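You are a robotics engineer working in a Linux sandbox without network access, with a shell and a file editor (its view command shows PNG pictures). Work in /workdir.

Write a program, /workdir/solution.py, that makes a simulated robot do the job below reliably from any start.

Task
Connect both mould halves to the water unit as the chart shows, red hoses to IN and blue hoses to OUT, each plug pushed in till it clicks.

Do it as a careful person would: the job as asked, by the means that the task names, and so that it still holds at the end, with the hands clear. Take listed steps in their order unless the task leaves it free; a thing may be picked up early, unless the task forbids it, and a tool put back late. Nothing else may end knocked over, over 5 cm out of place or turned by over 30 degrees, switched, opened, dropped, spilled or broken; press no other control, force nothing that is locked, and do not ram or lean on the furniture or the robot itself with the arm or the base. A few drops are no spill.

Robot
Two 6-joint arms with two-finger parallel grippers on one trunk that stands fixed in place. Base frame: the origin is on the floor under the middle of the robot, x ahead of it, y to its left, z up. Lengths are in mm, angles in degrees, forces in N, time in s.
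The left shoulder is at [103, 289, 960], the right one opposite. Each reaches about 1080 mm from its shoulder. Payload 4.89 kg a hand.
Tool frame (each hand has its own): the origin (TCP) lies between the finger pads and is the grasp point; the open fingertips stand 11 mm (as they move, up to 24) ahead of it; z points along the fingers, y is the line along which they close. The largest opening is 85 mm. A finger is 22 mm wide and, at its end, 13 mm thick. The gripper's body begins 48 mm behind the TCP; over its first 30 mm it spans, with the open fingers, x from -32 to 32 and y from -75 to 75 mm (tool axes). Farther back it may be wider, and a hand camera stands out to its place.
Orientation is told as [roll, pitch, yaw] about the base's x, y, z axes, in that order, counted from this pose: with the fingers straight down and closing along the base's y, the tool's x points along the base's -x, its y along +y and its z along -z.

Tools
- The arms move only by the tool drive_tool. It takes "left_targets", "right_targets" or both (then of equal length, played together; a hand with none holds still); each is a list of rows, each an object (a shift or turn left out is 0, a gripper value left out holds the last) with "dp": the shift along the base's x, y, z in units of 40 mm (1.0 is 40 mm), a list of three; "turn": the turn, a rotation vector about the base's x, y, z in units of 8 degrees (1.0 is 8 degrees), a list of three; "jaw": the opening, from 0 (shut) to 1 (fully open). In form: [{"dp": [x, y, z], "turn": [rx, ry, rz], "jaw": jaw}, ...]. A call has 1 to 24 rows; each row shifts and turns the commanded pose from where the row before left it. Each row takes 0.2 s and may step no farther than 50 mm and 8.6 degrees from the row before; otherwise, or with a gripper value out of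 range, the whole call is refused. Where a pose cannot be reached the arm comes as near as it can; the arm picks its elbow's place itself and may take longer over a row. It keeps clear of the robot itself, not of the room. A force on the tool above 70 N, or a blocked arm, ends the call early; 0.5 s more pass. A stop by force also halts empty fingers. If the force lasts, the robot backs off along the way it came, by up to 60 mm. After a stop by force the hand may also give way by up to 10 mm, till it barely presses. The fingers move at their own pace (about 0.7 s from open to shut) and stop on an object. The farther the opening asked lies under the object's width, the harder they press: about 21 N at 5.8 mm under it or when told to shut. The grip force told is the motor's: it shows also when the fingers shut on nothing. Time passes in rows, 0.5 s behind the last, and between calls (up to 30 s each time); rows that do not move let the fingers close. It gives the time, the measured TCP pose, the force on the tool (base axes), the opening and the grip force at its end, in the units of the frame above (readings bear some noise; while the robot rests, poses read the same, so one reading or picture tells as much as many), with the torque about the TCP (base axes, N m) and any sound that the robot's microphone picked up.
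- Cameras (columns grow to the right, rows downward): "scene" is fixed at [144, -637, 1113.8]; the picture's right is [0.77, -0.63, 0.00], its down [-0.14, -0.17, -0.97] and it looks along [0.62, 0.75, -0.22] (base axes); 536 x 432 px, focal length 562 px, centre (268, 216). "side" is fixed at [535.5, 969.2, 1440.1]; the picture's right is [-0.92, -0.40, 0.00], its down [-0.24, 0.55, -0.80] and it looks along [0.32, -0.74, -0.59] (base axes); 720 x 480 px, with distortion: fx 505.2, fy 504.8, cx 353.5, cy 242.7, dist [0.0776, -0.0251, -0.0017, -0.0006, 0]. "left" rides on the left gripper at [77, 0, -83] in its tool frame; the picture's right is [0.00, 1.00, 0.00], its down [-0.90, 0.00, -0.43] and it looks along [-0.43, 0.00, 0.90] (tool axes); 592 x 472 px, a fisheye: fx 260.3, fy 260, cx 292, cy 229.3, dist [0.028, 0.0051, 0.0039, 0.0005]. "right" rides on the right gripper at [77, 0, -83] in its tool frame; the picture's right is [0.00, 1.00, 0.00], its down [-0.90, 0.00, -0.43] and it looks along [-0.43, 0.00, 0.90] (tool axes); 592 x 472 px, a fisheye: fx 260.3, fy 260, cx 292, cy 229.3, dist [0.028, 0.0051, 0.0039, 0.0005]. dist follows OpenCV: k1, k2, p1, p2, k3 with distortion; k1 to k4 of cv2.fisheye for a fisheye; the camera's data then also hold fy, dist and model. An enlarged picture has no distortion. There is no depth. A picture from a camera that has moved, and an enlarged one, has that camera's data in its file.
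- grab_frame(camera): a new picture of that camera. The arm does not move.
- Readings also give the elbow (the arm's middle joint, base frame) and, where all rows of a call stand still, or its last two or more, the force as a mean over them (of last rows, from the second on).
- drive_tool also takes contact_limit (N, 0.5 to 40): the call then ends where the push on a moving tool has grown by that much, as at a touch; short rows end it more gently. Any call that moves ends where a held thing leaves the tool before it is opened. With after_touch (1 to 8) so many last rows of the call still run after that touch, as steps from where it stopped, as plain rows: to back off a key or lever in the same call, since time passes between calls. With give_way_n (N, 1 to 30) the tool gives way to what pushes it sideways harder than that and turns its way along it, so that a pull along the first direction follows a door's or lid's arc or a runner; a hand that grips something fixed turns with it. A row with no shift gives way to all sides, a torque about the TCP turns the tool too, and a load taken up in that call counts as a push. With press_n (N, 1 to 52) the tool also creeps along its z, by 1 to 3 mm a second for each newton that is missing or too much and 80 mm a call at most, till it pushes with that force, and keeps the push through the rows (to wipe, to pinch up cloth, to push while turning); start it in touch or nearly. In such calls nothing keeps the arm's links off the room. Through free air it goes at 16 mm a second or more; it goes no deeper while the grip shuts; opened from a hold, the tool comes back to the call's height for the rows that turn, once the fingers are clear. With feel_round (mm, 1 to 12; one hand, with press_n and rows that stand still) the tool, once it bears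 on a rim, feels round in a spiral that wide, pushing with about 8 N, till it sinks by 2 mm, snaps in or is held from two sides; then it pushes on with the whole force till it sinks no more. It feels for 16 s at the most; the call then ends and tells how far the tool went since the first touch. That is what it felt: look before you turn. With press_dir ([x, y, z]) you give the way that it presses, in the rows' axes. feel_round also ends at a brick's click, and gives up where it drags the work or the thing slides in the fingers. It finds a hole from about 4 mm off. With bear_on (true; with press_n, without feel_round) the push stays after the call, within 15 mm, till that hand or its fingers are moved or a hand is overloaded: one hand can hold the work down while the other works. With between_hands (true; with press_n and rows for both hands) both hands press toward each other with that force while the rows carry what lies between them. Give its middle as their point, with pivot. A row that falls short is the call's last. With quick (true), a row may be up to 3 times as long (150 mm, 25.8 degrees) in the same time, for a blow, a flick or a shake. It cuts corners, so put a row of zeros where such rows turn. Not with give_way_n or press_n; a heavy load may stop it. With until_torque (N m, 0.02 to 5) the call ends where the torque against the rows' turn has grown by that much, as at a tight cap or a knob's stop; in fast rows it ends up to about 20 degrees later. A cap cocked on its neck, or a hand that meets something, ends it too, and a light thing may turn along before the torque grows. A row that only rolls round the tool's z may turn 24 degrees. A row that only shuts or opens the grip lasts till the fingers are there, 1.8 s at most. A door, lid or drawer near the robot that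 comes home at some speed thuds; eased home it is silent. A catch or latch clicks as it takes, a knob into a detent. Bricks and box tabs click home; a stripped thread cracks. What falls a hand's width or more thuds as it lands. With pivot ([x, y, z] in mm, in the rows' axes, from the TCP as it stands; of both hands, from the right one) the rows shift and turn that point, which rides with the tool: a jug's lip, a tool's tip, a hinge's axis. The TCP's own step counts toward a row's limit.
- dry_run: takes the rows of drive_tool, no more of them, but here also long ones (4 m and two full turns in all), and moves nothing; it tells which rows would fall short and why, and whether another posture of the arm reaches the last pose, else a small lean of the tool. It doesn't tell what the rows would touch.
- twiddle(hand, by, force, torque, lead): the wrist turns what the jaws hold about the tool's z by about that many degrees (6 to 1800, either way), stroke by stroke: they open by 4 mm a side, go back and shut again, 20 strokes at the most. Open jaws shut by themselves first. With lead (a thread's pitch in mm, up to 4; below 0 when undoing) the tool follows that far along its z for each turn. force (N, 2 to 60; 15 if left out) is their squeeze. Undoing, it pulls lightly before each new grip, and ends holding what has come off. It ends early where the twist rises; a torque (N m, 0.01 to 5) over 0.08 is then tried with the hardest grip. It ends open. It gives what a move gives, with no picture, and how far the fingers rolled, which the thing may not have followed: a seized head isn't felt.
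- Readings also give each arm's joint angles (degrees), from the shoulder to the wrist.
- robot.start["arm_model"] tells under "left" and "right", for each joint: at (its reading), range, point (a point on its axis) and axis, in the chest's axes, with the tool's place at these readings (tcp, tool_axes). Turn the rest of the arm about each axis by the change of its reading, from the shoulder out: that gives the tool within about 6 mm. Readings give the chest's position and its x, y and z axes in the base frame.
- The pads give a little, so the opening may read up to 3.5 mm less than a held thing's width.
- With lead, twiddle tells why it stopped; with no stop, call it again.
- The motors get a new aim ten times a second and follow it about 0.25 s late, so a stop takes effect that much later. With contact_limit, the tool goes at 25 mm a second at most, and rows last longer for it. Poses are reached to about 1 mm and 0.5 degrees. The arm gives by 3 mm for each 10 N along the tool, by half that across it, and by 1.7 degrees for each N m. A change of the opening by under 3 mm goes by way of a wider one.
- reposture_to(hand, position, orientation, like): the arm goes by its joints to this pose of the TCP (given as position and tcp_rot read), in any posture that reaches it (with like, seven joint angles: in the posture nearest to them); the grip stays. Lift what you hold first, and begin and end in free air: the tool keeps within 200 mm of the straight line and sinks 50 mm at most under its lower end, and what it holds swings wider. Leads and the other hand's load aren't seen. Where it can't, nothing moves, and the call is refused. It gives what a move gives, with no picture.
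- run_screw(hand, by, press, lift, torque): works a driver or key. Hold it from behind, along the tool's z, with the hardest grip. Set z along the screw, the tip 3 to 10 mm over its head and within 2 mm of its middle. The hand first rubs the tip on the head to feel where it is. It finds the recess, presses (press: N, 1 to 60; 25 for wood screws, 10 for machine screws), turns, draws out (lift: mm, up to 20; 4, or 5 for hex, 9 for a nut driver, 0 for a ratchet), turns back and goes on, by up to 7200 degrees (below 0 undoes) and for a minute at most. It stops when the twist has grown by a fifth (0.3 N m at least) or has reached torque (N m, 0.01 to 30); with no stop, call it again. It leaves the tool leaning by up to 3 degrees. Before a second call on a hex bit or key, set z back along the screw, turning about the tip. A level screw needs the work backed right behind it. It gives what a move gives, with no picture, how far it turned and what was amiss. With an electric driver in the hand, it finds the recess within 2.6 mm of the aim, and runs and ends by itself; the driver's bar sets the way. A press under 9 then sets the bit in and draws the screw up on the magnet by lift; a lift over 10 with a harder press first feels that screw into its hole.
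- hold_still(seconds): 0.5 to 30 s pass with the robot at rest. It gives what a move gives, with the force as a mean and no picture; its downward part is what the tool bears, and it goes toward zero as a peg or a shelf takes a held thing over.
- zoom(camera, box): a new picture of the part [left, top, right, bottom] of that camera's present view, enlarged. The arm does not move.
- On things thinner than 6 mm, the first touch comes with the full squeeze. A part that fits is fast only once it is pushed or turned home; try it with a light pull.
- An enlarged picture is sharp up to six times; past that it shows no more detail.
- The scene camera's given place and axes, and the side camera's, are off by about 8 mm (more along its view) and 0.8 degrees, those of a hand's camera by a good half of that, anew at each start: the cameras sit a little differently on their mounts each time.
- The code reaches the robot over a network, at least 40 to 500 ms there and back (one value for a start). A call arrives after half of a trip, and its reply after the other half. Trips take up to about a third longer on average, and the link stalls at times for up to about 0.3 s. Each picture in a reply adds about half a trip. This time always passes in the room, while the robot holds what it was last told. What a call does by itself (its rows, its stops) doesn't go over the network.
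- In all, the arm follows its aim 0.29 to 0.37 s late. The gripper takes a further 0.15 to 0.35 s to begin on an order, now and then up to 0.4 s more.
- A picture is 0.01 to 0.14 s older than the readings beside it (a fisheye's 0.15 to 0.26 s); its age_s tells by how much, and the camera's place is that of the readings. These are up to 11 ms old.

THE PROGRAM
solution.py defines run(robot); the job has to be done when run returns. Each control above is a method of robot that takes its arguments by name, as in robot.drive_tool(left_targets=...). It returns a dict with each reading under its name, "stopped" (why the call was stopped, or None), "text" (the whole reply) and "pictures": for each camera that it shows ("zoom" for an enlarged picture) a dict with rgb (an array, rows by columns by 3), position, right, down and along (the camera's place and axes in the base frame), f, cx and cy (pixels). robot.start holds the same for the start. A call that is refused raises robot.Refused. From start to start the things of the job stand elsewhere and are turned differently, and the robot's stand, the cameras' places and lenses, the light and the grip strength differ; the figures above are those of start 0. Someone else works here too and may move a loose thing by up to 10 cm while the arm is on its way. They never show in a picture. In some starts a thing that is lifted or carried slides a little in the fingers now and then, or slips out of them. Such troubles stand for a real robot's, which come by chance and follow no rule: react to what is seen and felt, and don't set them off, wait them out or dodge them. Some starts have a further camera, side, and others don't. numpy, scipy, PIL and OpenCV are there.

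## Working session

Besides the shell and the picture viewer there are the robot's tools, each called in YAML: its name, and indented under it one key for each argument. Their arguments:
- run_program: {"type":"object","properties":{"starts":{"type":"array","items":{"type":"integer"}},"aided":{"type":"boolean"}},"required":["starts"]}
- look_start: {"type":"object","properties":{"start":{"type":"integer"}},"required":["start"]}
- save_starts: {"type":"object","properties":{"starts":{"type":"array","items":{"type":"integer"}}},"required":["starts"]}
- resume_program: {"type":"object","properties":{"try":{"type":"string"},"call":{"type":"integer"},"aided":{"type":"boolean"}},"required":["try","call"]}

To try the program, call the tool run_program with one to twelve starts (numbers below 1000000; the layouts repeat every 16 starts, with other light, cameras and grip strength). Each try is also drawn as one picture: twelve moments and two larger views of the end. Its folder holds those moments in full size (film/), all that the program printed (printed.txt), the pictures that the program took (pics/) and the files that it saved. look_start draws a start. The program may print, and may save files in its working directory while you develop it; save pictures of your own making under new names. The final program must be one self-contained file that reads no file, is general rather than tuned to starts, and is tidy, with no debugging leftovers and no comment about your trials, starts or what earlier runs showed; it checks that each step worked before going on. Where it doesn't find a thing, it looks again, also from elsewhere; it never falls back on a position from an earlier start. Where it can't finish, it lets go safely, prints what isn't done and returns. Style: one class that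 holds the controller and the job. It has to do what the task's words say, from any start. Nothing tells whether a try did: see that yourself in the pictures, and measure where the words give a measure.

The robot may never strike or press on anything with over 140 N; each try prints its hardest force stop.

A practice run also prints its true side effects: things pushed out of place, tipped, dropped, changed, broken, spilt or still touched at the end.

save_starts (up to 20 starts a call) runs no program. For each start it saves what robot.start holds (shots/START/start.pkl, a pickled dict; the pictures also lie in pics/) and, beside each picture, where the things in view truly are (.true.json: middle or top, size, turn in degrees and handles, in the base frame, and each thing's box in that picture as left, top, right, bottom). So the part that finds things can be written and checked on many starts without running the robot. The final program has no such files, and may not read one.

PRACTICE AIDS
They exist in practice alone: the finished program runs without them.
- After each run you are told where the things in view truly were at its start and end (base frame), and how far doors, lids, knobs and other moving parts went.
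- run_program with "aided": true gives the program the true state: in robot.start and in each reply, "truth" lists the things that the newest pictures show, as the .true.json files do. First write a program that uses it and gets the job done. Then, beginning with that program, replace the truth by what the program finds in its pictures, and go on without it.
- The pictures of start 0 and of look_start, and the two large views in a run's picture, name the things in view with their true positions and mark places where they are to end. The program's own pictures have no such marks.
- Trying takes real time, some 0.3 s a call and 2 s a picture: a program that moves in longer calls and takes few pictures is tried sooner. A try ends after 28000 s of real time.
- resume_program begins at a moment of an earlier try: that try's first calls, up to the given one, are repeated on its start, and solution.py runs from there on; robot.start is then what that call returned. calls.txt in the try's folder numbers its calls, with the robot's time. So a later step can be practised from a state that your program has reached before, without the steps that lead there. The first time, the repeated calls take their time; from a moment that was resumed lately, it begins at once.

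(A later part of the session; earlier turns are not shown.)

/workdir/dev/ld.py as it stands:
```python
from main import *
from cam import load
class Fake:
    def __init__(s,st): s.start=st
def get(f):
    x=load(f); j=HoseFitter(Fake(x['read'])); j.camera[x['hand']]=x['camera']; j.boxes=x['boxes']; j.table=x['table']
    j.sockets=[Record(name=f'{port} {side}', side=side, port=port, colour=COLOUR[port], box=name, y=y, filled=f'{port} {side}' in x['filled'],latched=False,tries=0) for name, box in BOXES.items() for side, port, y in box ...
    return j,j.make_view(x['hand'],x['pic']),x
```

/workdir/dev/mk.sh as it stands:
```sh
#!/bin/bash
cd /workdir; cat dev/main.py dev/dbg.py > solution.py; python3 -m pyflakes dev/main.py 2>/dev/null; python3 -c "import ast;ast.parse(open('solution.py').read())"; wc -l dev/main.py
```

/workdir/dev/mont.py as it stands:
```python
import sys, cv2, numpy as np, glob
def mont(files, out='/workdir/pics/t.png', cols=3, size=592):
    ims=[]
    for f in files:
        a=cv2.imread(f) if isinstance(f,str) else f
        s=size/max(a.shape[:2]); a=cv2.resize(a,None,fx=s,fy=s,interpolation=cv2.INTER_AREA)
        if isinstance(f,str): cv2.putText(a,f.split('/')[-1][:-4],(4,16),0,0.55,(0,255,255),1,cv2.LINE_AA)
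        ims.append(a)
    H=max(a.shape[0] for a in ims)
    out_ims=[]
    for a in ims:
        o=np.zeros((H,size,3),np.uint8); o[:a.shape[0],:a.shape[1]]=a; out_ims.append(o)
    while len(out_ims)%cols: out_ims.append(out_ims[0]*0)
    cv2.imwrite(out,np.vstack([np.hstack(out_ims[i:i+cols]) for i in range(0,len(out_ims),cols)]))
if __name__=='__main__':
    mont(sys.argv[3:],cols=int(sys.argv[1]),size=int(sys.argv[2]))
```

```bash
cd /workdir; sed -n 1,450p dev/main.py
```

```text
"""Connects both mould halves to the water unit with four quick-coupling hoses.

Poses are 4 x 4 matrices in the base frame (mm, degrees). The x axis of a plug's
or a socket's frame points the way the plug goes in.
"""

from types import SimpleNamespace as Record

import cv2
import numpy as np
from scipy.ndimage import gaussian_filter1d
from scipy.optimize import least_squares
from scipy.spatial import cKDTree
from scipy.spatial.transform import Rotation


def frame(position=(0, 0, 0), yaw=0, pitch=0, roll=0):
    pose = np.eye(4)
    pose[:3, :3] = Rotation.from_euler('ZYX', [yaw, pitch, roll], degrees=True).as_matrix()
    pose[:3, 3] = position
    return pose


def place(pose, points):
    return np.asarray(points) @ pose[:3, :3].T + pose[:3, 3]


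def local(pose, points):
    return (np.asarray(points) - pose[:3, 3]) @ pose[:3, :3]


def yaw_of(pose):
    return np.degrees(np.arctan2(pose[1, 0], pose[0, 0]))


def heading(yaw):
    yaw = np.radians(yaw)
    return np.stack([np.cos(yaw), np.sin(yaw), np.zeros_like(yaw)], -1)


def unit(vectors):
    return vectors / np.maximum(np.linalg.norm(vectors, axis=-1, keepdims=True), 1e-9)


def ramp(value, low, high):
    return np.clip((value - low) / (high - low), 0, 1)


def grid(*axes):
    return np.stack(np.meshgrid(*axes, indexing='ij'), -1).reshape(-1, len(axes)).astype(float)


def block(*ranges):
    """Points that fill a block of the gripper and its mirror image."""
    points = grid(*(np.linspace(low, high, int((high - low) / 8) + 2) for low, high in ranges))
    return np.vstack([points, points * [1, -1, 1]])


UP = np.array([0., 0., 1.])
FINGERS_DOWN = np.diag([-1., 1., -1., 1.])
HANDS = {'left': 1, 'right': -1}

# The robot: hand camera and gripper in the tool frame.
CAMERA = np.array([76.6, 0., -83.5])
CAMERA_AXES = np.array([[0., 1., 0.], [-0.9028, 0., -0.4302], [-0.4302, 0., 0.9028]])
FINGERTIPS = np.vstack([block((-11, 11), (14, 21), (-14, 23.5)), block((-11, 11), (21, 28), (-14, 17.5))])
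HAND_BODY = np.vstack([block((-13.5, 13.5), (20, 46), (-33, -15)), block((-13.5, 13.5), (50, 75), (-94, -33)),
                       block((-32, 32), (0, 42), (-150, -48)), block((-54, -30), (0, 14), (-123, -80)),
                       block((63, 98), (0, 14), (-117, -81))])
WRIST = np.array([0., 0., -242.])
SHOULDER = np.array([60., 420.])
STIFFNESS = 3

# The equipment, with its sockets from left to right as the chart joins them.
BOXES = {'mould A': Record(size=(170, 200, 68), sockets=[('A', 'IN', 5), ('A', 'OUT', -55)]),
         'water unit': Record(size=(170, 220, 130), sockets=[('A', 'RETURN', 81), ('A', 'SUPPLY', 27),
                                                            ('B', 'SUPPLY', -27), ('B', 'RETURN', -81)]),
         'mould B': Record(size=(170, 200, 68), sockets=[('B', 'OUT', 55), ('B', 'IN', -5)])}
COLOUR = {'RETURN': 'blue', 'SUPPLY': 'red', 'OUT': 'blue', 'IN': 'red'}
SOCKET_HEIGHT = 32
PLUG_RADIUS = 9
TIP = 28
SEATED = 12

# The way a plug is handled.
GRIP = frame((-14, 0, 17.6), pitch=-25) @ FINGERS_DOWN
HOSE_GRIP = frame((0, 0, 19.5)) @ FINGERS_DOWN
HOSE_OPENING = 17
TOUCH_HEIGHT = 25.6
STANDOFF = 22
CARRY_HEIGHT = 62
SAFE_HEIGHT = 185

TINT = {'red': np.array([1., -1., 0.]), 'blue': np.array([-1., 0., 1.]),
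        'brass': np.array([0., 1., -1.]), 'dark': np.full(3, -1 / 3)}


class Setback(Exception):
    """A step did not work out."""


class HoseFitter:
    def __init__(self, robot):
        self.robot = robot
        self.now = robot.start
        self.camera = dict.fromkeys(HANDS, CAMERA)
        self.boxes = {}
        self.sockets = []
        self.table = None
        self.clicked = False

    # Pictures

    def make_view(self, hand, picture):
        """A white-balanced picture with its colour masks, its camera and the hand's pose."""
        axes = np.array([picture['right'], picture['down'], picture['along']], float)
        tool = np.eye(4)
        tool[:3, :3] = axes.T @ CAMERA_AXES
        tool[:3, 3] = picture['position'] - tool[:3, :3] @ CAMERA
        rgb = picture['rgb'].astype(np.float32) + 4
        grey = rgb[::4, ::4].reshape(-1, 3)
        grey = grey[grey.min(1) >= min(0.55, np.median(grey.min(1) / grey.max(1))) * grey.max(1)]
        rgb /= np.median(grey[grey[:, 1] >= np.median(grey[:, 1])], 0)
        soft = np.log(cv2.GaussianBlur(rgb, (0, 0), 0.7))
        warm, cold = soft[..., 0] - soft[..., 1], soft[..., 2] - soft[..., 1]
        lit = ramp(soft.max(2), -2.0, -1.6)
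        masks = {'red': lit * ramp(warm + 0.3 * cold, 0.25, 0.55), 'blue': lit * ramp(cold - warm, 0.35, 0.6),
                 'brass': lit * ramp(-cold, 0.15, 0.5) * ramp(warm, 0.8, 0.55)}
        return Record(rgb=rgb, masks=masks, axes=axes, tool=tool, eye=place(tool, self.camera[hand]),
                      focal=np.array([picture['f'], picture.get('fy', picture['f'])]),
                      centre=np.array([picture['cx'], picture['cy']]),
                      fisheye=[*picture['dist'][::-1], 1] if picture.get('model') == 'fisheye' else None,
                      opening=self.now[hand + '_grip_width'])

    def wide_view(self, hand):
        return self.make_view(hand, self.robot.grab_frame(camera=hand)['pictures'][hand])

    def close_view(self, hand, points, margin=8):
        """An enlarged picture of the given points."""
        lens = self.make_view(hand, self.robot.start['pictures'][hand])
        pixels = self.project(lens, place(lens.tool, local(self.pose(hand), points)))
        size = np.array(lens.rgb.shape[1::-1])
        half = np.clip(np.ptp(pixels, axis=0).max() / 2 + margin, size[0] / 12, size[1] / 2 - 1)
        middle = np.clip((pixels.min(0) + pixels.max(0)) / 2, half, size - half)
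        box = [int(value) for value in (*(middle - half), *(middle + half))]
        return self.make_view(hand, self.robot.zoom(camera=hand, box=box)['pictures']['zoom'])

    @staticmethod
    def project(view, points):
        seen = (points - view.eye) @ view.axes.T
        if view.fisheye is None:
            scale = 1 / np.maximum(seen[..., 2], 1e-3)
        else:
            radius = np.maximum(np.hypot(seen[..., 0], seen[..., 1]), 1e-9)
            angle = np.arctan2(radius, seen[..., 2])
            scale = angle * np.polyval(view.fisheye, angle ** 2) / radius
        return view.centre + view.focal * seen[..., :2] * scale[..., None]

    @staticmethod
    def rays(view, pixels):
        flat = (pixels - view.centre) / view.focal
        depth = np.ones(flat.shape[:-1])
        if view.fisheye is not None:
            radius = angle = np.maximum(np.linalg.norm(flat, axis=-1), 1e-9)
            for _ in range(6):
                angle = radius / np.polyval(view.fisheye, angle ** 2)
            depth = radius / np.tan(angle)
        return unit(np.concatenate([flat, depth[..., None]], -1)) @ view.axes

    def on_level(self, view, pixels, height):
        """Where the pixels' rays meet a level plane that high above the table."""
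        rays = self.rays(view, pixels)
        return view.eye + rays * (self.table + height - view.eye[2]) / np.minimum(rays[..., 2:], -1e-3)

    @staticmethod
    def sample(image, pixels):
        flat = pixels.reshape(-1, 2).astype(np.float32)
        padded = np.pad(flat, ((0, -len(flat) % 1024), (0, 0))).reshape(-1, 1024, 2)
        values = cv2.remap(image, padded, None, cv2.INTER_LINEAR)
        return values.reshape(-1, *image.shape[2:])[:len(flat)].reshape(pixels.shape[:-1] + image.shape[2:])

    def shows(self, view, colour, points):
        return self.sample(view.masks[colour], self.project(view, points))

    def in_sight(self, view, points):
        """Which points lie in the picture and not behind a finger."""
        pixels = self.project(view, points)
        free = np.all((pixels > 3) & (pixels < np.array(view.rgb.shape[1::-1]) - 4), 1)
        eye, points = local(view.tool, view.eye), local(view.tool, points)
        for x in (-11, 0, 11):
            cut = eye + (points - eye) * (x - eye[0]) / np.minimum(points[:, :1] - eye[0], -1e-6)
            free &= (points[:, 0] > x - 0.5) | (abs(cut[:, 1]) < view.opening / 2 - 0.4) | (cut[:, 2] > 24)
        return free

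    # Fitting outlines

    def fit(self, view, guess, outline, sigma, reaches, starts=((),)):
        """Moves a frame until its outline lies on the picture's edges.

        outline(eye) lists lines as (points, a point inside, the tint that drops on the way out).
        sigma tells how well x, y, z, yaw and pitch of the guess are known; those left out stay fixed.
        Gives the best pose from the starts and the share of the outline that it explains.
        """
        sigma = np.array(sigma, float)

        def pose(change):
            return guess @ frame(change[:3], *change[3:])

        def refine(change, reach):
            at = pose(change)
            lines = outline(local(at, view.eye))
            points = np.vstack([line for line, _, _ in lines])
            pixels, normals, offsets, weights, scale = self.find_edges(view, at, lines, reach)
            tolerance = max(0.15 * reach * scale, 0.5)

            def misses(change):
                moved = self.project(view, place(pose(change), points)) - pixels
                return weights * (np.sum(moved * normals, 1) - offsets) / tolerance

            def residuals(change):
                miss = misses(change)
                return np.append(0.5 * np.sign(miss) * np.sqrt(np.log1p(miss ** 2)), change / sigma)

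            change = least_squares(residuals, change, x_scale=sigma, max_nfev=20).x
            seen = self.in_sight(view, place(at, points))
            found = (abs(misses(change)) * tolerance < weights * max(1, 0.4 * scale)) & (weights > 0.25)
            return change, found.sum() / max(seen.sum(), 0.4 * len(points))

        best, best_share = guess, -1
        for start in starts:
            change = np.pad(np.array(start, float), (0, len(sigma) - len(start)))
            for reach in reaches:
                change, share = refine(change, reach)
            if share > best_share:
                best, best_share = pose(change), share
            if share > 0.85:
                break
        return best, best_share

    def find_edges(self, view, pose, lines, reach):
        """The strongest edge of the right tint within reach (mm) of each outline point."""
        pixels, normals, tints = [], [], []
        for line, inside, tint in lines:
            seen = self.project(view, place(pose, line))
            normal = unit(np.gradient(seen, axis=0))[:, ::-1] * [1, -1]
            outward = np.sum(normal * (seen - self.project(view, place(pose, inside))))
            pixels.append(seen)
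            normals.append(normal * np.sign(outward))
            tints.append(np.tile(tint, (len(line), 1)))
        pixels, normals, tints = np.vstack(pixels), np.vstack(normals), np.vstack(tints)
        points = place(pose, np.vstack([line for line, _, _ in lines]))
        scale = view.focal[0] / max(np.mean((points - view.eye) @ view.axes[2]), 50)
        steps = np.arange(-reach * scale - 2, reach * scale + 2.1, 0.5)
        colours = self.sample(view.rgb, pixels[:, None] + steps[:, None] * normals[:, None])
        drop = -2 * gaussian_filter1d(np.einsum('nsc,nc->ns', colours, tints), 2.4, order=1, mode='nearest')
        peak = np.clip(drop.argmax(1), 1, len(steps) - 2)
        before, top, after = (drop[np.arange(len(peak)), peak + i] for i in (-1, 0, 1))
        offsets = steps[peak] + 0.5 * np.clip((before - after) / np.minimum(2 * (before + after) - 4 * top, -1e-9), -1, 1)
        weights = ramp(top, 0.006, 0.03) * (top >= np.maximum(before, after)) * self.in_sight(view, points)
        return pixels, normals, offsets, weights, scale

    def calibrate(self, hand):
        """Finds where the camera sits on the hand from the outline of the open fingers."""
        view = self.close_view(hand, place(self.pose(hand), grid((-11, 11), (-48, 48), (-22, 12))))
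        edge = np.vstack([np.linspace((-11, -22), (-11, 5), 14), [(-10.6, 8.5), (-9.7, 9.9), (-8.3, 10.8)],
                          np.linspace((-6, 11.2), (6, 11.2), 8), [(8.3, 10.8), (9.2, 10.3)]])
        lines = [(np.insert(edge, 1, y, axis=1), (0, y, -5), TINT['dark'])
                 for y in (-view.opening / 2, view.opening / 2)]
        view.opening = np.inf
        tool, share = self.fit(view, view.tool, lambda eye: lines, (8, 8, 8), (10, 6, 3, 1.5, 0.8),
                               [(0, 0, z) for z in (0, -6, 6, -12, 12)])
        if share > 0.6:
            self.camera[hand] = local(tool, view.eye)
        return share > 0.6

    def fit_rings(self, view, guess, rings, sigma, reaches, starts=((),), arc=175):
        """Fits socket rings, each given by its colour and its place along the face, so far round from the top."""
        circle = heading(np.linspace(-arc, arc, 36))[:, ::-1]
        lines = [((0, y, 0) + radius * circle, (0, y, 0), tint) for colour, y in rings
                 for radius, tint in ((14, TINT[colour]), (10.5, TINT['brass']), (5.3, -TINT['brass']))]
        return self.fit(view, guess, lambda eye: lines, sigma, reaches, starts)

    def fit_plug(self, view, guess, colour, sigma, starts, nose):
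        """Fits a plug that is seen from above and behind; its nose counts if asked for."""
        tint, brass = TINT[colour], TINT['brass']

        def outline(eye):
            toward = unit(eye * [0, 1, 1])
            aside = np.cross((1, 0, 0), toward)

            def line(x, radius, angles, inside, tint, count=9):
                x = np.linspace(*np.broadcast_to(x, 2), count)[:, None]
                angles = np.radians(np.linspace(*np.broadcast_to(angles, 2), count))[:, None]
                return x * [1, 0, 0] + radius * (np.cos(angles) * toward + np.sin(angles) * aside), (inside, 0, 0), tint

            lines = [line(3, 8.9, (-65, 65), 0, -brass, 15), line(-18, 5.8, (-85, 85), -20, -tint, 15),
                     line(-28, 3.6, (-80, 80), -29, tint), line(11, 8.8, (-40, 40), 8, brass)]
            for side in (-1, 1):
                lines.append(line(-17.2, 8.85, (90 * side, 130 * side), -17, tint))
                if nose:
                    lines += [line((-15, 2), 8.9, 85 * side, -6, tint), line((22, 26), 4.5, 88 * side, 24, brass, 5)]
            return lines + [line(27.2, 4.4, (-55, 55), 24, brass)] * nose

        return self.fit(view, guess, outline, sigma, (5, 3, 1.5, 0.8), starts)

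    # Finding the sockets

    def find_rings(self, view):
        """Sockets in a picture: yellow discs with a red or blue rim, placed by their size."""
        count, labels, stats, _ = cv2.connectedComponentsWithStats((view.masks['brass'] > 0.3).astype(np.uint8))
        circle = heading(np.arange(0., 360, 15))[:, :2]
        rings = []
        for label in range(1, count):
            if stats[label, 4] < 30 or stats[label, 2:4].max() > 120:
                continue
            moments = cv2.moments(cv2.convexHull(cv2.findNonZero((labels == label).astype(np.uint8))))
            if moments['m00'] < 30:
                continue
            middle = np.array([moments['m10'], moments['m01']]) / moments['m00']
            spread = np.array([[moments['mu20'], moments['mu11']], [moments['mu11'], moments['mu02']]])
            values, vectors = np.linalg.eigh(spread / moments['m00'])
            rim = circle @ (vectors * (2 * np.sqrt(values) + 0.5)).T
            for colour in ('red', 'blue'):
                tints = [self.sample(view.rgb, middle + k * rim) @ TINT[colour] for k in (0.7, 1.8, 1.1, 1.2, 1.3)]
                if np.mean(np.max(tints[2:], 0) - np.max(tints[:2], 0) > 0.04) < 0.75:
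                    continue
                ray = self.rays(view, middle)
                width = np.ptp(self.rays(view, middle + rim) @ unit(np.cross(ray, UP)))
                guess = frame(view.eye + ray * 21 * ray[0] / np.hypot(*ray[:2]) / width)
                pose, share = self.fit_rings(view, guess, [(colour, 0)], (60, 60, 60, 30), (2, 1.5, 1))
                if share > 0.6:
                    rings.append(Record(colour=colour, centre=pose[:3, 3], view=view))
        return rings

    def fit_box(self, name, rings, views, height):
        """The frame of a box's face, at the height of its sockets, from their rough places."""
        sockets = [(COLOUR[port], y) for _, port, y in BOXES[name].sockets]
        centres = np.array([ring.centre for ring in rings])
        view = min(views, key=lambda view: np.linalg.norm(view.eye - centres.mean(0)))
        rays = unit(centres - np.array([ring.view.eye for ring in rings]))
        centres = centres + rays * (height - centres[:, 2:]) / rays[:, 2:]
        along = centres[0] - centres[-1]
        guess = frame(centres.mean(0), np.degrees(np.arctan2(-along[0], along[1])))
        guess = guess @ frame((0, -np.mean([y for _, y in sockets]), 0))
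        ray = local(guess, guess[:3, 3] + unit(rays.mean(0)))
        return self.fit_rings(view, guess, sockets, (20, 20, 20, 10), (4, 3, 2, 1), [k * ray for k in (0, 8, -8)])

    def survey(self):
        """Looks along the bench until all eight sockets are found."""
        ports = [port for box in BOXES.values() for _, port, _ in box.sockets]
        rings, views = [], []
        for x, y in ((710, 140), (720, 280), (720, 0), (680, 200), (740, 80), (660, 420), (660, -140)):
            self.travel({hand: frame((x, y + 160 * side, 905), pitch=-35) @ FINGERS_DOWN
                         for hand, side in HANDS.items()}, jaw=85)
            for hand in HANDS:
                if self.camera[hand] is CAMERA and not self.calibrate(hand):
                    continue
                views.append(self.close_view(hand, place(self.pose(hand), [(-45, -190, 190), (-45, 190, 190)])))
                for ring in self.find_rings(views[-1]):
                    if all(abs(ring.centre[1] - other.centre[1]) > 25 for other in rings):
                        rings.append(ring)
            rings.sort(key=lambda ring: -ring.centre[1])
            calibrated = all(camera is not CAMERA for camera in self.camera.values())
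            if calibrated and [ring.colour for ring in rings] == [COLOUR[port] for port in ports]:
                height = np.median([ring.centre[2] for ring in rings])
                fits = [self.fit_box(name, group, views, height)
                        for name, group in zip(BOXES, (rings[:2], rings[2:6], rings[6:]))]
                if min(share for _, share in fits) > 0.6:
                    break
            if len(rings) >= len(ports):
                rings, views = [], []
        else:
            raise Setback('the sockets were not found')
        self.boxes = {name: pose for name, (pose, _) in zip(BOXES, fits)}
        self.table = np.mean([pose[2, 3] for pose in self.boxes.values()]) - SOCKET_HEIGHT
        self.sockets = [Record(name=f'{port} {side}', side=side, port=port, colour=COLOUR[port], box=name, y=y,
                               filled=False, latched=False, tries=0, balks=0)
                        for name, box in BOXES.items() for side, port, y in box.sockets]

    def mouth(self, socket):
        return self.boxes[socket.box] @ frame((0, socket.y, 0))

    def clearance(self, points):
        """How far the nearest of the points is from the boxes."""
        room = np.inf
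        for name, face in self.boxes.items():
            half = np.array(BOXES[name].size) / 2
            out = abs(local(face, points) - (half[0], 0, half[2] - SOCKET_HEIGHT)) - half
            room = np.minimum(room, np.linalg.norm(np.maximum(out, 0), axis=-1) + np.minimum(out.max(-1), 0))
        return np.min(room)

    # Finding the hoses

    def plug_scores(self, view, colour, centres, yaws):
        """How well plugs at these places match: a coloured sleeve between a brass nose and a steel ferrule."""
        ahead = heading(yaws)[:, None]
        toward = (view.eye - centres)[:, None]
        toward = unit(toward - ahead * np.sum(toward * ahead, -1, keepdims=True))
        aside = np.cross(toward, ahead)

        def share(colour, points):
            x, y, z = np.array(points, float).T[..., None]
            return self.shows(view, colour, centres[:, None] + x * ahead + y * aside + z * toward).mean(1)

        sleeve = share(colour, grid((-17, -13, -8, -3, 1), (-6, 0, 6), (7,)))
        nose = share('brass', [(8, -5, 7), (8, 0, 8), (8, 5, 7), (18, 0, 3), (22, 0, 3), (26, 0, 3)])
        hose = share(colour, [(-33, 0, 3), (-38, 0, 3)])
        ferrule = share(colour, [(-23, 0, 6), (-25, 0, 6)])
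        flanks = share(colour, grid((-14, 0), (-13, 13), (0,))) + share('brass', grid((22, 27), (-9, 9), (0,)))
        return sleeve ** 2 * np.sqrt(nose) * (0.8 + 0.2 * hose) * (1 - 0.3 * ferrule) * (1 - 0.3 * flanks)

    def find_plugs(self, view):
        """The plugs that lie free in front of the boxes or beside them."""
        plugs = []
        filled = [self.project(view, place(self.mouth(socket), (-SEATED, 0, 0)))
                  for socket in self.sockets if socket.filled]
        for colour in ('red', 'blue'):
            collars = (view.masks['brass'] > 0.3) & (cv2.dilate(view.masks[colour], np.ones((7, 7))) > 0.7)
            _, _, stats, middles = cv2.connectedComponentsWithStats(collars.astype(np.uint8))
            for collar in self.on_level(view, middles[1:][stats[1:, 4] >= 3], PLUG_RADIUS):
                if np.linalg.norm(collar - view.eye) > 650 or self.clearance(collar) < 0:
                    continue
                best = np.append(collar, 0)
                for step, turns in ((3, np.arange(-180, 180, 12)), (1, np.arange(-12, 13, 2))):
                    tries = best + grid(step * np.arange(-4, 5), step * np.arange(-4, 5), (0,), turns)
                    centres = tries[:, :3] - 9 * heading(tries[:, 3])
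                    scores = self.plug_scores(view, colour, centres, tries[:, 3])
                    best, centre = tries[scores.argmax()], centres[scores.argmax()]
                pixel = self.project(view, centre)
                if scores.max() > 0.4 and all(np.linalg.norm(pixel - other) > 7 for other in filled):
                    plugs.append(Record(colour=colour, pose=frame(centre, best[3]), view=view, score=scores.max()))
        return plugs

    def trace(self, plug, ends):
        """Follows the plug's hose; gives the cost and the line of the best way to each of the ends."""
        view, step, turns = plug.view, 8, np.arange(-24., 25, 6)
        goals = [self.on_level(view, self.project(view, place(end, [(-TIP - 4, 0, 0), (0, 0, 0)])), 5) for end in ends]
        paths = self.on_level(view, self.project(view, place(plug.pose, [[(-TIP - 2, 0, 0)]])), 5)
        yaws, costs = np.array([yaw_of(plug.pose) + 180]), np.zeros(1)
        ways = [(np.inf, None)] * len(ends)
        for length in range(step, 500, step):
            parents = np.repeat(np.arange(len(yaws)), len(turns))
            bends = np.tile(turns, len(yaws))
            yaws = yaws[parents] + bends
            points = paths[parents, -1] + step * heading(yaws)
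            costs = costs[parents] + ramp(self.shows(view, plug.colour, points), 0.7, 0.1) + 0.4 * (bends / 24) ** 2
            order = np.argsort(costs)
            cells = np.round(np.column_stack([points[:, :2] / 3, yaws / 9]))[order]
            keep = order[np.sort(np.unique(cells, axis=0, return_index=True)[1])[:500]]
            paths = np.concatenate([paths[parents[keep]], points[keep, None]], 1)
```

```bash
cd /workdir; sed -n 450,900p dev/main.py
```

```text
            paths = np.concatenate([paths[parents[keep]], points[keep, None]], 1)
            yaws, costs = yaws[keep], costs[keep]
            for i, (rear, centre) in enumerate(goals):
                near = np.linalg.norm(paths[:, -1] - rear, axis=1) < 12
                near &= heading(yaws) @ unit(centre - rear) > 0.75
                if length > 260 and near.any() and costs[near][0] < ways[i][0]:
                    ways[i] = (costs[near][0], paths[near][0])
        return ways

    def find_hoses(self, views):
        """The free plugs, each with the socket that it is to go into."""
        seen = [plug for view in views for plug in self.find_plugs(view)]
        seen.sort(key=lambda plug: np.linalg.norm(plug.pose[:3, 3] - plug.view.eye) / 500 - plug.score)
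        jobs = []
        for colour in ('red', 'blue'):
            filled = [socket for socket in self.sockets if socket.colour == colour and socket.filled]
            plugs = []
            for plug in seen:
                apart = [np.linalg.norm(plug.pose[:3, 3] - other.pose[:3, 3]) for other in plugs]
                if plug.colour == colour and min(apart, default=np.inf) > 17 and len(plugs) + len(filled) < 4:
                    plugs.append(plug)
            sides = [socket.side for socket in filled]
            halves = [socket for socket in filled if sides.count(socket.side) == 1]
            ends = [plug.pose for plug in plugs] + [self.mouth(socket) @ frame((-SEATED, 0, 0)) for socket in halves]
            ways = sorted((cost, i, j, path) for i, plug in enumerate(plugs)
                          for j, (cost, path) in enumerate(self.trace(plug, ends)) if i != j and cost < 12)
            unpaired, loose = set(range(len(ends))), []
            for _, i, j, path in ways:
                if {i, j} <= unpaired:
                    unpaired -= {i, j}
                    plugs[i].path = path
                    if j < len(plugs):
                        plugs[j].path = path[::-1]
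                        loose.append(sorted([plugs[i], plugs[j]], key=lambda plug: -plug.pose[1, 3]))
                    else:
                        jobs += zip([plugs[i]], self.free_sockets(colour, halves[j - len(plugs)].side))
            open_sides = [side for side in 'AB' if side not in sides]
            loose.sort(key=lambda pair: -pair[0].pose[1, 3] - pair[1].pose[1, 3])
            if len(loose) == 1 and len(open_sides) == 2:
                open_sides = 'A' if loose[0][0].path[:, 1].mean() > self.boxes['water unit'][1, 3] else 'B'
            for pair, side in zip(loose, open_sides):
                jobs += zip(pair, self.free_sockets(colour, side))
        return jobs

    def free_sockets(self, colour, side):
        return [socket for socket in self.sockets if (socket.colour, socket.side, socket.filled) == (colour, side, False)]

    def clutter(self, view, pose, line, radius):
        """A search tree of the points of all hoses and plugs but those that lie along the line."""
        coloured = np.max(list(view.masks.values()), 0) > 0.6
        points = self.on_level(view, np.argwhere(coloured)[:, ::-1], 6)[:, :2]
        own = cKDTree(self.on_level(view, self.project(view, line), 6)[:, :2])
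        slant = unit(local(pose, view.eye)[1:])[1]
        return cKDTree(np.vstack([points[own.query(points)[0] > radius / slant + 2], (0, 0)]))

    def round_plug(self, view, pose):
        return self.clutter(view, pose, place(pose, grid(np.arange(-TIP - 8, TIP + 6), (0,), (0,))), PLUG_RADIUS)

    def look_over(self):
        """Looks down on the bench, from other places too while a plug is missing."""
        centre = self.boxes['water unit'][:2, 3]
        best = None
        for x, y, z, tilt in ((-95, 220, 260, 2), (-50, 300, 300, 0), (-150, 170, 300, 5)):
            self.travel({hand: frame((*(centre + (x, y * side)), self.table + z), pitch=-tilt) @ FINGERS_DOWN
                         for hand, side in HANDS.items()}, jaw=85)
            views = [self.wide_view(hand) for hand in HANDS]
            for socket in self.sockets:
                if socket.filled and not self.holds_plug(views, socket):
                    socket.filled = socket.latched = False
            jobs = self.find_hoses(views)
            if best is None or len(jobs) > len(best):
                best = jobs
            if len(jobs) == sum(not socket.filled for socket in self.sockets):
                break
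        return best

    def holds_plug(self, views, socket):
        sleeve = place(self.mouth(socket), grid((-28, -23, -18, -13), (-4, 0, 4), (5,)))
        return any(self.shows(view, socket.colour, sleeve).mean() > 0.4 for view in views)

    # Planning

    @staticmethod
    def stretch(hand, tool):
        return np.linalg.norm(place(tool, WRIST)[:2] - SHOULDER * (1, HANDS[hand]))

    @staticmethod
    def finger_room(clutter, pose, along, opening):
        """How far the places where the fingers come down are from the clutter."""
        tips = grid(along, opening / 2 + np.arange(0, 13, 3), (0,))
        return clutter.query(place(pose, np.vstack([tips, tips * (1, -1, 1)]))[:, :2])[0].min()

    def hand_room(self, tool):
        return min(self.clearance(place(tool, HAND_BODY)), self.clearance(place(tool, FINGERTIPS)) - 4)

    def plan_grasp(self, plug, view, margin):
        """The grasp with most room. The fingers may come down askew, as they turn the plug when they shut."""
        clutter, grasps = self.round_plug(view, plug), []
        for turn in (0, 9, -9, 18, -18, 27, -27, 35, -35):
            askew = plug @ frame((-7, 0, 0), turn) @ frame((7, 0, 0))
            room = self.hand_room(askew @ GRIP)
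            for spare in (10, 5):
                opening = 2 * PLUG_RADIUS + spare + 0.3 * abs(turn)
                free = self.finger_room(clutter, askew, np.arange(-19, 5, 3), opening)
                merit = min(room, 10) + 3 * min(free, 4) + 0.4 * spare - 0.08 * abs(turn)
                merit -= 0.2 * max(abs(yaw_of(askew)) - 80, 0)
                usable = room > 3 * margin and free > 0.5 + margin and abs(yaw_of(askew)) < 125 - 5 * margin
                grasps.append(Record(tool=askew @ GRIP, opening=opening, merit=merit, usable=usable, room=room, free=free))
        return max(grasps, key=lambda grasp: (grasp.usable, grasp.merit))

    def plan_shift(self, plug):
        """Where to grip the hose of a hemmed-in plug, and where to lay it so that the plug comes free."""
        path = plug.path
        body = place(plug.pose, grid(np.arange(-TIP, TIP + 1, 7), (0,), (0,)))
        line = np.vstack([body, path, (path[1:] + path[:-1]) / 2])
        clutter, holds = self.clutter(plug.view, plug.pose, line, 8), []
        for i in range(3, 22):
            along = path[i - 2] - path[i + 2]
            for flip in (0, 180):
                hold = frame(path[i], np.degrees(np.arctan2(along[1], along[0])) + flip)
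                free = self.finger_room(clutter, hold, np.arange(-11, 12, 3), HOSE_OPENING)
                merit = 2 * min(free, 5) + min(self.hand_room(hold @ HOSE_GRIP), 10) - 0.4 * i
                holds.append((merit - 0.3 * max(abs(yaw_of(hold)) - 80, 0), i, hold))
        _, index, hold = max(holds, key=lambda option: option[0])
        front = min(face[0, 3] for face in self.boxes.values())
        moves = []
        for x, y, turn in grid(np.arange(-90, 121, 15), np.arange(-90, 91, 15), (-40, -20, 0, 20, 40)):
            goal = frame(hold[:3, 3] + (x, y, 0), yaw_of(hold) + turn)
            points = place(goal, local(hold, body))
            yaw = yaw_of(frame(yaw=yaw_of(plug.pose) + turn))
            slack = 8 * (len(path) - 1 - index) - np.linalg.norm(goal[:3, 3] - path[-1])
            merit = min(clutter.query(points[:, :2])[0].min(), 50) + 0.6 * min(self.clearance(points), 70)
            merit -= 0.08 * (np.hypot(x, y) + abs(turn)) + 0.6 * max(abs(yaw) - 70, 0)
            merit -= max(front - 160 - min(points[:, 0].min(), goal[0, 3]), 0) + max(30 - slack, 0)
            moves.append((merit, goal))
        for _, goal in sorted(moves, key=lambda option: -option[0]):
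            if all(self.hand_room(self.blend(hold, goal, share) @ HOSE_GRIP) > 2 for share in np.linspace(0, 1, 8)):
                return hold, goal
        raise Setback('there is no room to shift the hose')

    def plan_roll(self, mouth, grip):
        """The least roll about the plug's axis that keeps the hand off the boxes when the plug is home."""
        rooms = {roll: self.clearance(place(mouth @ frame((-SEATED, 0, 0), roll=roll) @ grip, HAND_BODY))
                 for roll in range(-45, 46, 5)}
        roll = max(rooms, key=lambda roll: min(rooms[roll], 7) - 0.05 * abs(roll))
        if rooms[roll] < 1:
            raise Setback('there is no room for the hand at the socket')
        return roll

    def plan_carry(self, start, goal, grip):
        """A way between two low poses that passes over the hoses and round the boxes."""
        rise = self.table + CARRY_HEIGHT - (goal @ np.linalg.inv(grip))[2, 3]
        above = frame(rise * UP) @ goal
        lifted = frame(max(above[2, 3] - start[2, 3], 10) * UP) @ start
        load = np.vstack([HAND_BODY[::3], FINGERTIPS[::3], local(grip, grid((0, 14, TIP), (-6, 6), (0,)))])
        needed = min(12, self.clearance(place(lifted, load)) - 1, self.clearance(place(above, load)) - 1)
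        for first, second in sorted(grid(*[(0, 25, 50, 80, 120)] * 2), key=sum):
            path = [lifted, frame((-first, 0, 0)) @ lifted, frame((-second, 0, 0)) @ above, above]
            if all(self.clearance(place(self.blend(a, b, share), load)) > needed
                   for a, b in zip(path, path[1:]) for share in np.linspace(0, 1, 25)):
                return path + [goal]
        raise Setback('there is no free way for the plug')

    @staticmethod
    def blend(start, goal, share):
        pose = start + share * (goal - start)
        turn = Rotation.from_matrix(goal[:3, :3] @ start[:3, :3].T).as_rotvec()
        pose[:3, :3] = Rotation.from_rotvec(share * turn).as_matrix() @ start[:3, :3]
        return pose

    def nearer_hand(self, *tools):
        return min(HANDS, key=lambda hand: max(self.stretch(hand, tool) for tool in tools))

    def choose(self, jobs):
        """The next plug: blue before red, the unit's end first, and early where a hose would come to cover it."""
        options = []
        for plug, socket in jobs:
            grasp = self.plan_grasp(plug.pose, plug.view, margin=1)
            grasp.usable &= socket.balks < 2
            mouth = self.mouth(socket)
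            cost = (socket.colour == 'red') + 0.5 * socket.tries + 4 * (not grasp.usable)
            if socket.box != 'water unit' and len(self.free_sockets(socket.colour, socket.side)) == 2:
                cost += 3.5
            lane = [local(mouth, other.pose[:3, 3]) for other, _ in jobs if other is not plug]
            cost += 1.5 * any(x > -200 and abs(y) < 35 for x, y, _ in lane)
            options.append((cost, plug, socket, grasp))
        return min(options, key=lambda option: option[0])[1:]

    # Moving

    def pose(self, hand):
        roll, pitch, yaw = self.now[hand + '_tcp_rot']
        return frame(self.now[hand + '_position'], yaw, pitch, roll) @ FINGERS_DOWN

    def force(self, hand):
        return np.array(self.now[hand + '_wrist_force'])

    def drive(self, rows, **options):
        """Plays rows for one or both hands and listens for a click; tells whether they ran to their end."""
        count = max(map(len, rows.values()))
        for first in range(0, count, 24):
            targets = {hand + '_targets': (steps + [{'dp': [0, 0, 0]}] * count)[first:min(first + 24, count)]
                       for hand, steps in rows.items()}
            self.now = self.robot.drive_tool(**targets, **options)
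            self.clicked |= any(line.startswith('heard') and ('snap' in line or 'click' in line)
                                for line in self.now['text'].splitlines())
            if self.now['stopped']:
                return False
        return True

    @staticmethod
    def rows(path, step=45, rests=1, jaw=None):
        rows = []
        for start, goal in zip(path, path[1:]):
            shift = goal[:3, 3] - start[:3, 3]
            turn = Rotation.from_matrix(goal[:3, :3] @ start[:3, :3].T).as_rotvec(degrees=True)
            count = int(np.ceil(max(np.linalg.norm(shift) / step, np.linalg.norm(turn) / 8) - 1e-6))
            rows += [{'dp': (shift / count / 40).tolist(), 'turn': (turn / count / 8).tolist()} for _ in range(count)]
        rows += [{'dp': [0, 0, 0]}] * rests
        return rows if jaw is None else [{**row, 'jaw': jaw / 85} for row in rows]

    def travel(self, goals, jaw=None):
        """Moves through the free air above the boxes."""
        if not self.drive({hand: self.rows([self.pose(hand), goal], rests=2, jaw=jaw) for hand, goal in goals.items()}):
            raise Setback('a hand was stopped on its way')

    def creep(self, hand, path, start=None, limit=15):
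        """Moves slowly among the things, ready to stop at a touch."""
        start = self.pose(hand) if start is None else start
        if not self.drive({hand: self.rows([start, *path])}, contact_limit=limit):
            raise Setback('the hand met something or lost the plug')
        if np.linalg.norm(self.pose(hand)[:3, 3] - path[-1][:3, 3]) > 8:
            raise Setback('the hand fell short')

    def slide(self, hand, shift, step=45, rests=1, **options):
        return self.drive({hand: self.rows([np.eye(4), frame(shift)], step, rests)}, **options)

    def set_jaw(self, hand, opening):
        self.drive({hand: [{'jaw': opening / 85}, {'dp': [0, 0, 0]}]})
        return self.now[hand + '_grip_width']

    def touch_down(self, hand, depth):
        """Lowers the hand until it touches, so far at most, and eases off."""
        rows = self.rows([np.eye(4), frame(-depth * UP), frame((1 - depth) * UP)], max(1.5, depth / 20), rests=0)
        self.drive({hand: rows}, contact_limit=4, after_touch=1)

    def withdraw(self, hand):
        """Lifts the fingers off what lies between them, then the hand to the free air."""
        tool = self.pose(hand)
        if tool[2, 3] < self.table + SAFE_HEIGHT - 10:
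            self.drive({hand: self.rows([tool, tool @ frame((8, 0, -30))], rests=0)}, contact_limit=25)
            self.slide(hand, (self.table + SAFE_HEIGHT - self.pose(hand)[2, 3]) * UP, step=25, rests=0)

    # The job

    def hover(self, hand, tool, opening):
        """Parks the other hand and brings this one above the pose."""
        other = next(name for name in HANDS if name != hand)
        self.travel({hand: frame((self.table + SAFE_HEIGHT - tool[2, 3]) * UP) @ tool,
                     other: frame((520, 480 * HANDS[other], self.table + 330)) @ FINGERS_DOWN}, jaw=opening)
        self.creep(hand, [frame(45 * UP) @ tool])

    def take(self, hand, tool, start):
        """Comes down on the table from the look above the pose and shuts the fingers; gives their opening."""
        self.creep(hand, [frame(35 * UP) @ tool, frame(6 * UP) @ tool], start, limit=8)
        self.touch_down(hand, 10)
        if self.pose(hand)[2, 3] > tool[2, 3] + 5:
            raise Setback('a finger came down on something')
        return self.set_jaw(hand, 0)

    def shift(self, hand, plug, hold, goal):
        """Frees a plug by laying its hose elsewhere."""
        self.hover(hand, hold @ HOSE_GRIP, HOSE_OPENING)
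        view = self.close_view(hand, place(hold, grid((-30, 30), (-30, 30), (0,))))
        places = [hold @ frame((0, y, 0), turn) for y, turn in grid(np.arange(-9, 9.1, 0.5), np.arange(-20, 21, 4))]
        cores = np.array([place(pose, grid(np.arange(-14, 15, 4), (-3, 0, 3), (0,))) for pose in places])
        shares = self.shows(view, plug.colour, cores).mean(1)
        if shares.max() < 0.7:
            raise Setback('the hose is no longer there')
        if not 3 < self.take(hand, places[shares.argmax()] @ HOSE_GRIP, view.tool) < 11:
            raise Setback('the fingers missed the hose')
        self.creep(hand, [frame(22 * UP) @ self.pose(hand), frame(22 * UP) @ goal @ HOSE_GRIP])
        self.touch_down(hand, 22)
        self.set_jaw(hand, HOSE_OPENING)

    def pick(self, hand, plug, grasp):
        """Takes a closer look at the plug and grips it by its sleeve."""
        self.hover(hand, grasp.tool, grasp.opening)
        view = self.close_view(hand, place(plug.pose, grid((-45, 40), (-40, 40), (0,))))
        pose, share = self.fit_plug(view, plug.pose, plug.colour, (6, 6, 3, 8, 5),
                                    [(), (6,), (-6,), (0, 6), (0, -6), (-8, 0, 8), (-16, 0, 16)], nose=True)
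        if share < 0.55:
            raise Setback('the plug is no longer there')
        if abs(pose[2, 0]) < 0.08:
            pose = frame(pose[:3, 3], yaw_of(pose))
        grasp = self.plan_grasp(pose, view, margin=0)
        if not grasp.usable:
            raise Setback('there is no room for the fingers')
        if abs(grasp.opening - view.opening) > 1.5:
            self.set_jaw(hand, grasp.opening)
        if not 15 < self.take(hand, grasp.tool, view.tool) < 20:
            raise Setback('the fingers missed the sleeve')

    def aim(self, hand, socket, grip):
        """Sees the held plug and the socket's ring in one picture and works out the pose that lines them up."""
        mouth = self.mouth(socket)
        for _ in range(4):
            held = place(self.pose(hand) @ np.linalg.inv(grip), grid((-TIP, TIP), (-10, 10), (-12, 12)))
            view = self.close_view(hand, np.vstack([held, place(mouth, grid((0,), (-16, 16), (-16, 16)))]))
            plug, share = self.fit_plug(view, view.tool @ np.linalg.inv(grip), socket.colour, (4, 1, 3, 1.5, 5),
                                        [(), (6,), (-6,), (0, 0, 0, 0, 14), (0, 0, 0, 0, -14), (-12,), (12,)], nose=False)
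            if share < 0.55:
                raise Setback('the plug does not sit well in the fingers')
            mouth, share = self.fit_rings(view, mouth, [(socket.colour, 0)], (3, 5, 5), (3, 2, 1),
                                          [(), (0, 4), (0, -4), (0, 0, 4), (0, 0, -4)], arc=110)
            if share < 0.55:
                raise Setback('the socket is not where it was seen')
            grip = np.linalg.inv(plug) @ view.tool
            roll = self.plan_roll(mouth, grip)
            goal = mouth @ frame((-TIP - STANDOFF, 0, 0), roll=roll) @ grip
            if np.linalg.norm(place(goal, local(view.tool, held)) - held, axis=1).max() < 4:
                return Record(mouth=mouth, grip=grip, roll=roll, start=view.tool, goal=goal)
            self.creep(hand, [goal], view.tool)
        raise Setback('the plug could not be lined up')

    def enter(self, hand, aim):
        """Eases the nose into the socket; gives how deep it went."""
        axis = aim.mouth[:3, 0]
        near, inside = (frame((STANDOFF + depth) * axis) @ aim.goal for depth in (-4, 9))
        self.drive({hand: self.rows([aim.start, aim.goal, near], rests=0) + self.rows([near, inside], step=1)},
                   contact_limit=7)
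        return (self.pose(hand)[:3, 3] - aim.goal[:3, 3]) @ axis - STANDOFF

    def is_fast(self, hand, axis, slack):
        """Tries the plug with a light pull."""
        start = self.pose(hand)[:3, 3]
        for _ in range(6):
            pull = (self.force(hand) - slack) @ axis
            if pull > 6:
                return True
            if (start - self.pose(hand)[:3, 3]) @ axis > 6:
                break
            self.slide(hand, (pull - 8.5) / STIFFNESS * axis, step=2, rests=3)
        return False

    def press_home(self, hand, mouth, roll):
        """Grips the ferrule of a plug that sits in its socket and pushes on the sleeve's shoulder."""
        tool = mouth @ frame((-SEATED - 30, 0, -2.5), roll=roll) @ GRIP
        self.set_jaw(hand, 28)
        self.creep(hand, [tool])
        self.set_jaw(hand, 0)
        self.slide(hand, 17 * mouth[:3, 0], step=1.5, rests=3, contact_limit=35)

    def connect(self, hand, socket):
        """Carries the held plug to the socket and pushes it in till it clicks."""
        mouth, grip = self.mouth(socket), GRIP
        goal = mouth @ frame((-TIP - STANDOFF, 0, 0), roll=self.plan_roll(mouth, grip)) @ grip
        self.creep(hand, self.plan_carry(self.pose(hand), goal, grip))
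        self.clicked = False
        for _ in range(6):
            aim = self.aim(hand, socket, grip)
            mouth, grip, axis, slack = aim.mouth, aim.grip, aim.mouth[:3, 0], self.force(hand)
            depth = self.enter(hand, aim)
            if depth > 4.5:
                break
            self.slide(hand, -(depth + STANDOFF) * axis, step=8)
        else:
            raise Setback('the plug did not go in')
        socket.filled = True
        finger_gap = -local(mouth, place(self.pose(hand), FINGERTIPS))[:, 0].max()
        self.slide(hand, min(TIP - SEATED - depth + 7, finger_gap + 2) * axis, step=1.5, rests=3, contact_limit=28)
        for _ in range(3):
            if not self.clicked:
                self.press_home(hand, mouth, aim.roll)
            socket.latched = self.is_fast(hand, axis, slack)
            if socket.latched and self.clicked:
                break
            self.clicked = False
        self.set_jaw(hand, 28)

    def put_down(self, hand):
        """Lays what the hand holds on the table and lets go."""
        tool = self.pose(hand)
        if self.now[hand + '_grasp_force'] > 5 and self.now[hand + '_grip_width'] > 4:
            if tool[2, 3] > self.table + TOUCH_HEIGHT + 10:
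                level = frame(tool[:3, 3], yaw_of(tool @ np.linalg.inv(GRIP))) @ frame((-45, 0, 0))
                level[:3, :3] = (level @ GRIP)[:3, :3]
                self.drive({hand: self.rows([tool, level])}, contact_limit=15)
                self.touch_down(hand, self.pose(hand)[2, 3] - self.table - TOUCH_HEIGHT)
        self.set_jaw(hand, max(28, self.now[hand + '_grip_width'] + 6))

    def attempt(self, plug, socket, grasp):
        """One go at a plug: it is connected, or freed first if it is hemmed in."""
        hand = self.nearer_hand(grasp.tool, self.mouth(socket) @ frame((-SEATED, 0, 0)) @ GRIP)
        socket.tries += 1
        try:
            if grasp.usable:
                socket.balks += 1
                self.pick(hand, plug, grasp)
                socket.balks = 0
                self.connect(hand, socket)
            else:
                socket.balks = 0
                hold, goal = self.plan_shift(plug)
                hand = self.nearer_hand(hold @ HOSE_GRIP, goal @ HOSE_GRIP)
                self.shift(hand, plug, hold, goal)
        except Setback as setback:
            print(f'{socket.name}: {setback}')
            self.put_down(hand)
        self.withdraw(hand)

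    def work(self):
        self.survey()
        for _ in range(24):
            jobs = self.look_over()
            if not jobs:
                return
            self.attempt(*self.choose(jobs))

    def run(self):
        try:
            self.work()
        except (Setback, self.robot.Refused) as problem:
            print('Stopped:', problem)
        missing = [socket.name for socket in self.sockets if not socket.latched]
        if missing or not self.sockets:
            print('Not connected:', ', '.join(missing) or 'all sockets')
        else:
            print('All eight plugs are clicked in.')


def run(robot):
    HoseFitter(robot).run()
```

```bash
cd /workdir; dev/mk.sh; cat dev/show.py; nproc
```

```text
882 dev/main.py
import sys
from ld import *
from cam import plane
from mont import mont
def top(f):
    o=[]
    d,n=f.rsplit(':',1); n=int(n)
    for k in (n-1,n):
        x=load('%s/v%03d.pkl'%(d,k)); p=dict(x['pic']); j,v,_=get('%s/v%03d.pkl'%(d,k)); p['position']=v.eye
        yc=x['boxes']['water unit'][1,3]
        o.append(plane(p,[960,yc+520,749],[0,-1,0],[-1,0,0],650,250,1.6))
    im=np.hstack([o[0][:,:325],o[1][:,325:]])[...,::-1].copy()
    cv2.putText(im,f.split('/')[-1],(4,16),0,0.55,(0,255,255),1)
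    return im
if __name__=='__main__':
    ims=[]
    for a in sys.argv[1:]:
        if ':' in a: ims.append(top('../runs/'+a))
        else:
            import re
            ims+=[top('../runs/%s:%s'%(a,n)) for n in re.findall(r'jobs v(\d+)',open(f'../runs/{a}/log.txt').read())][:12]
    mont(ims,cols=3,size=650)
2
```

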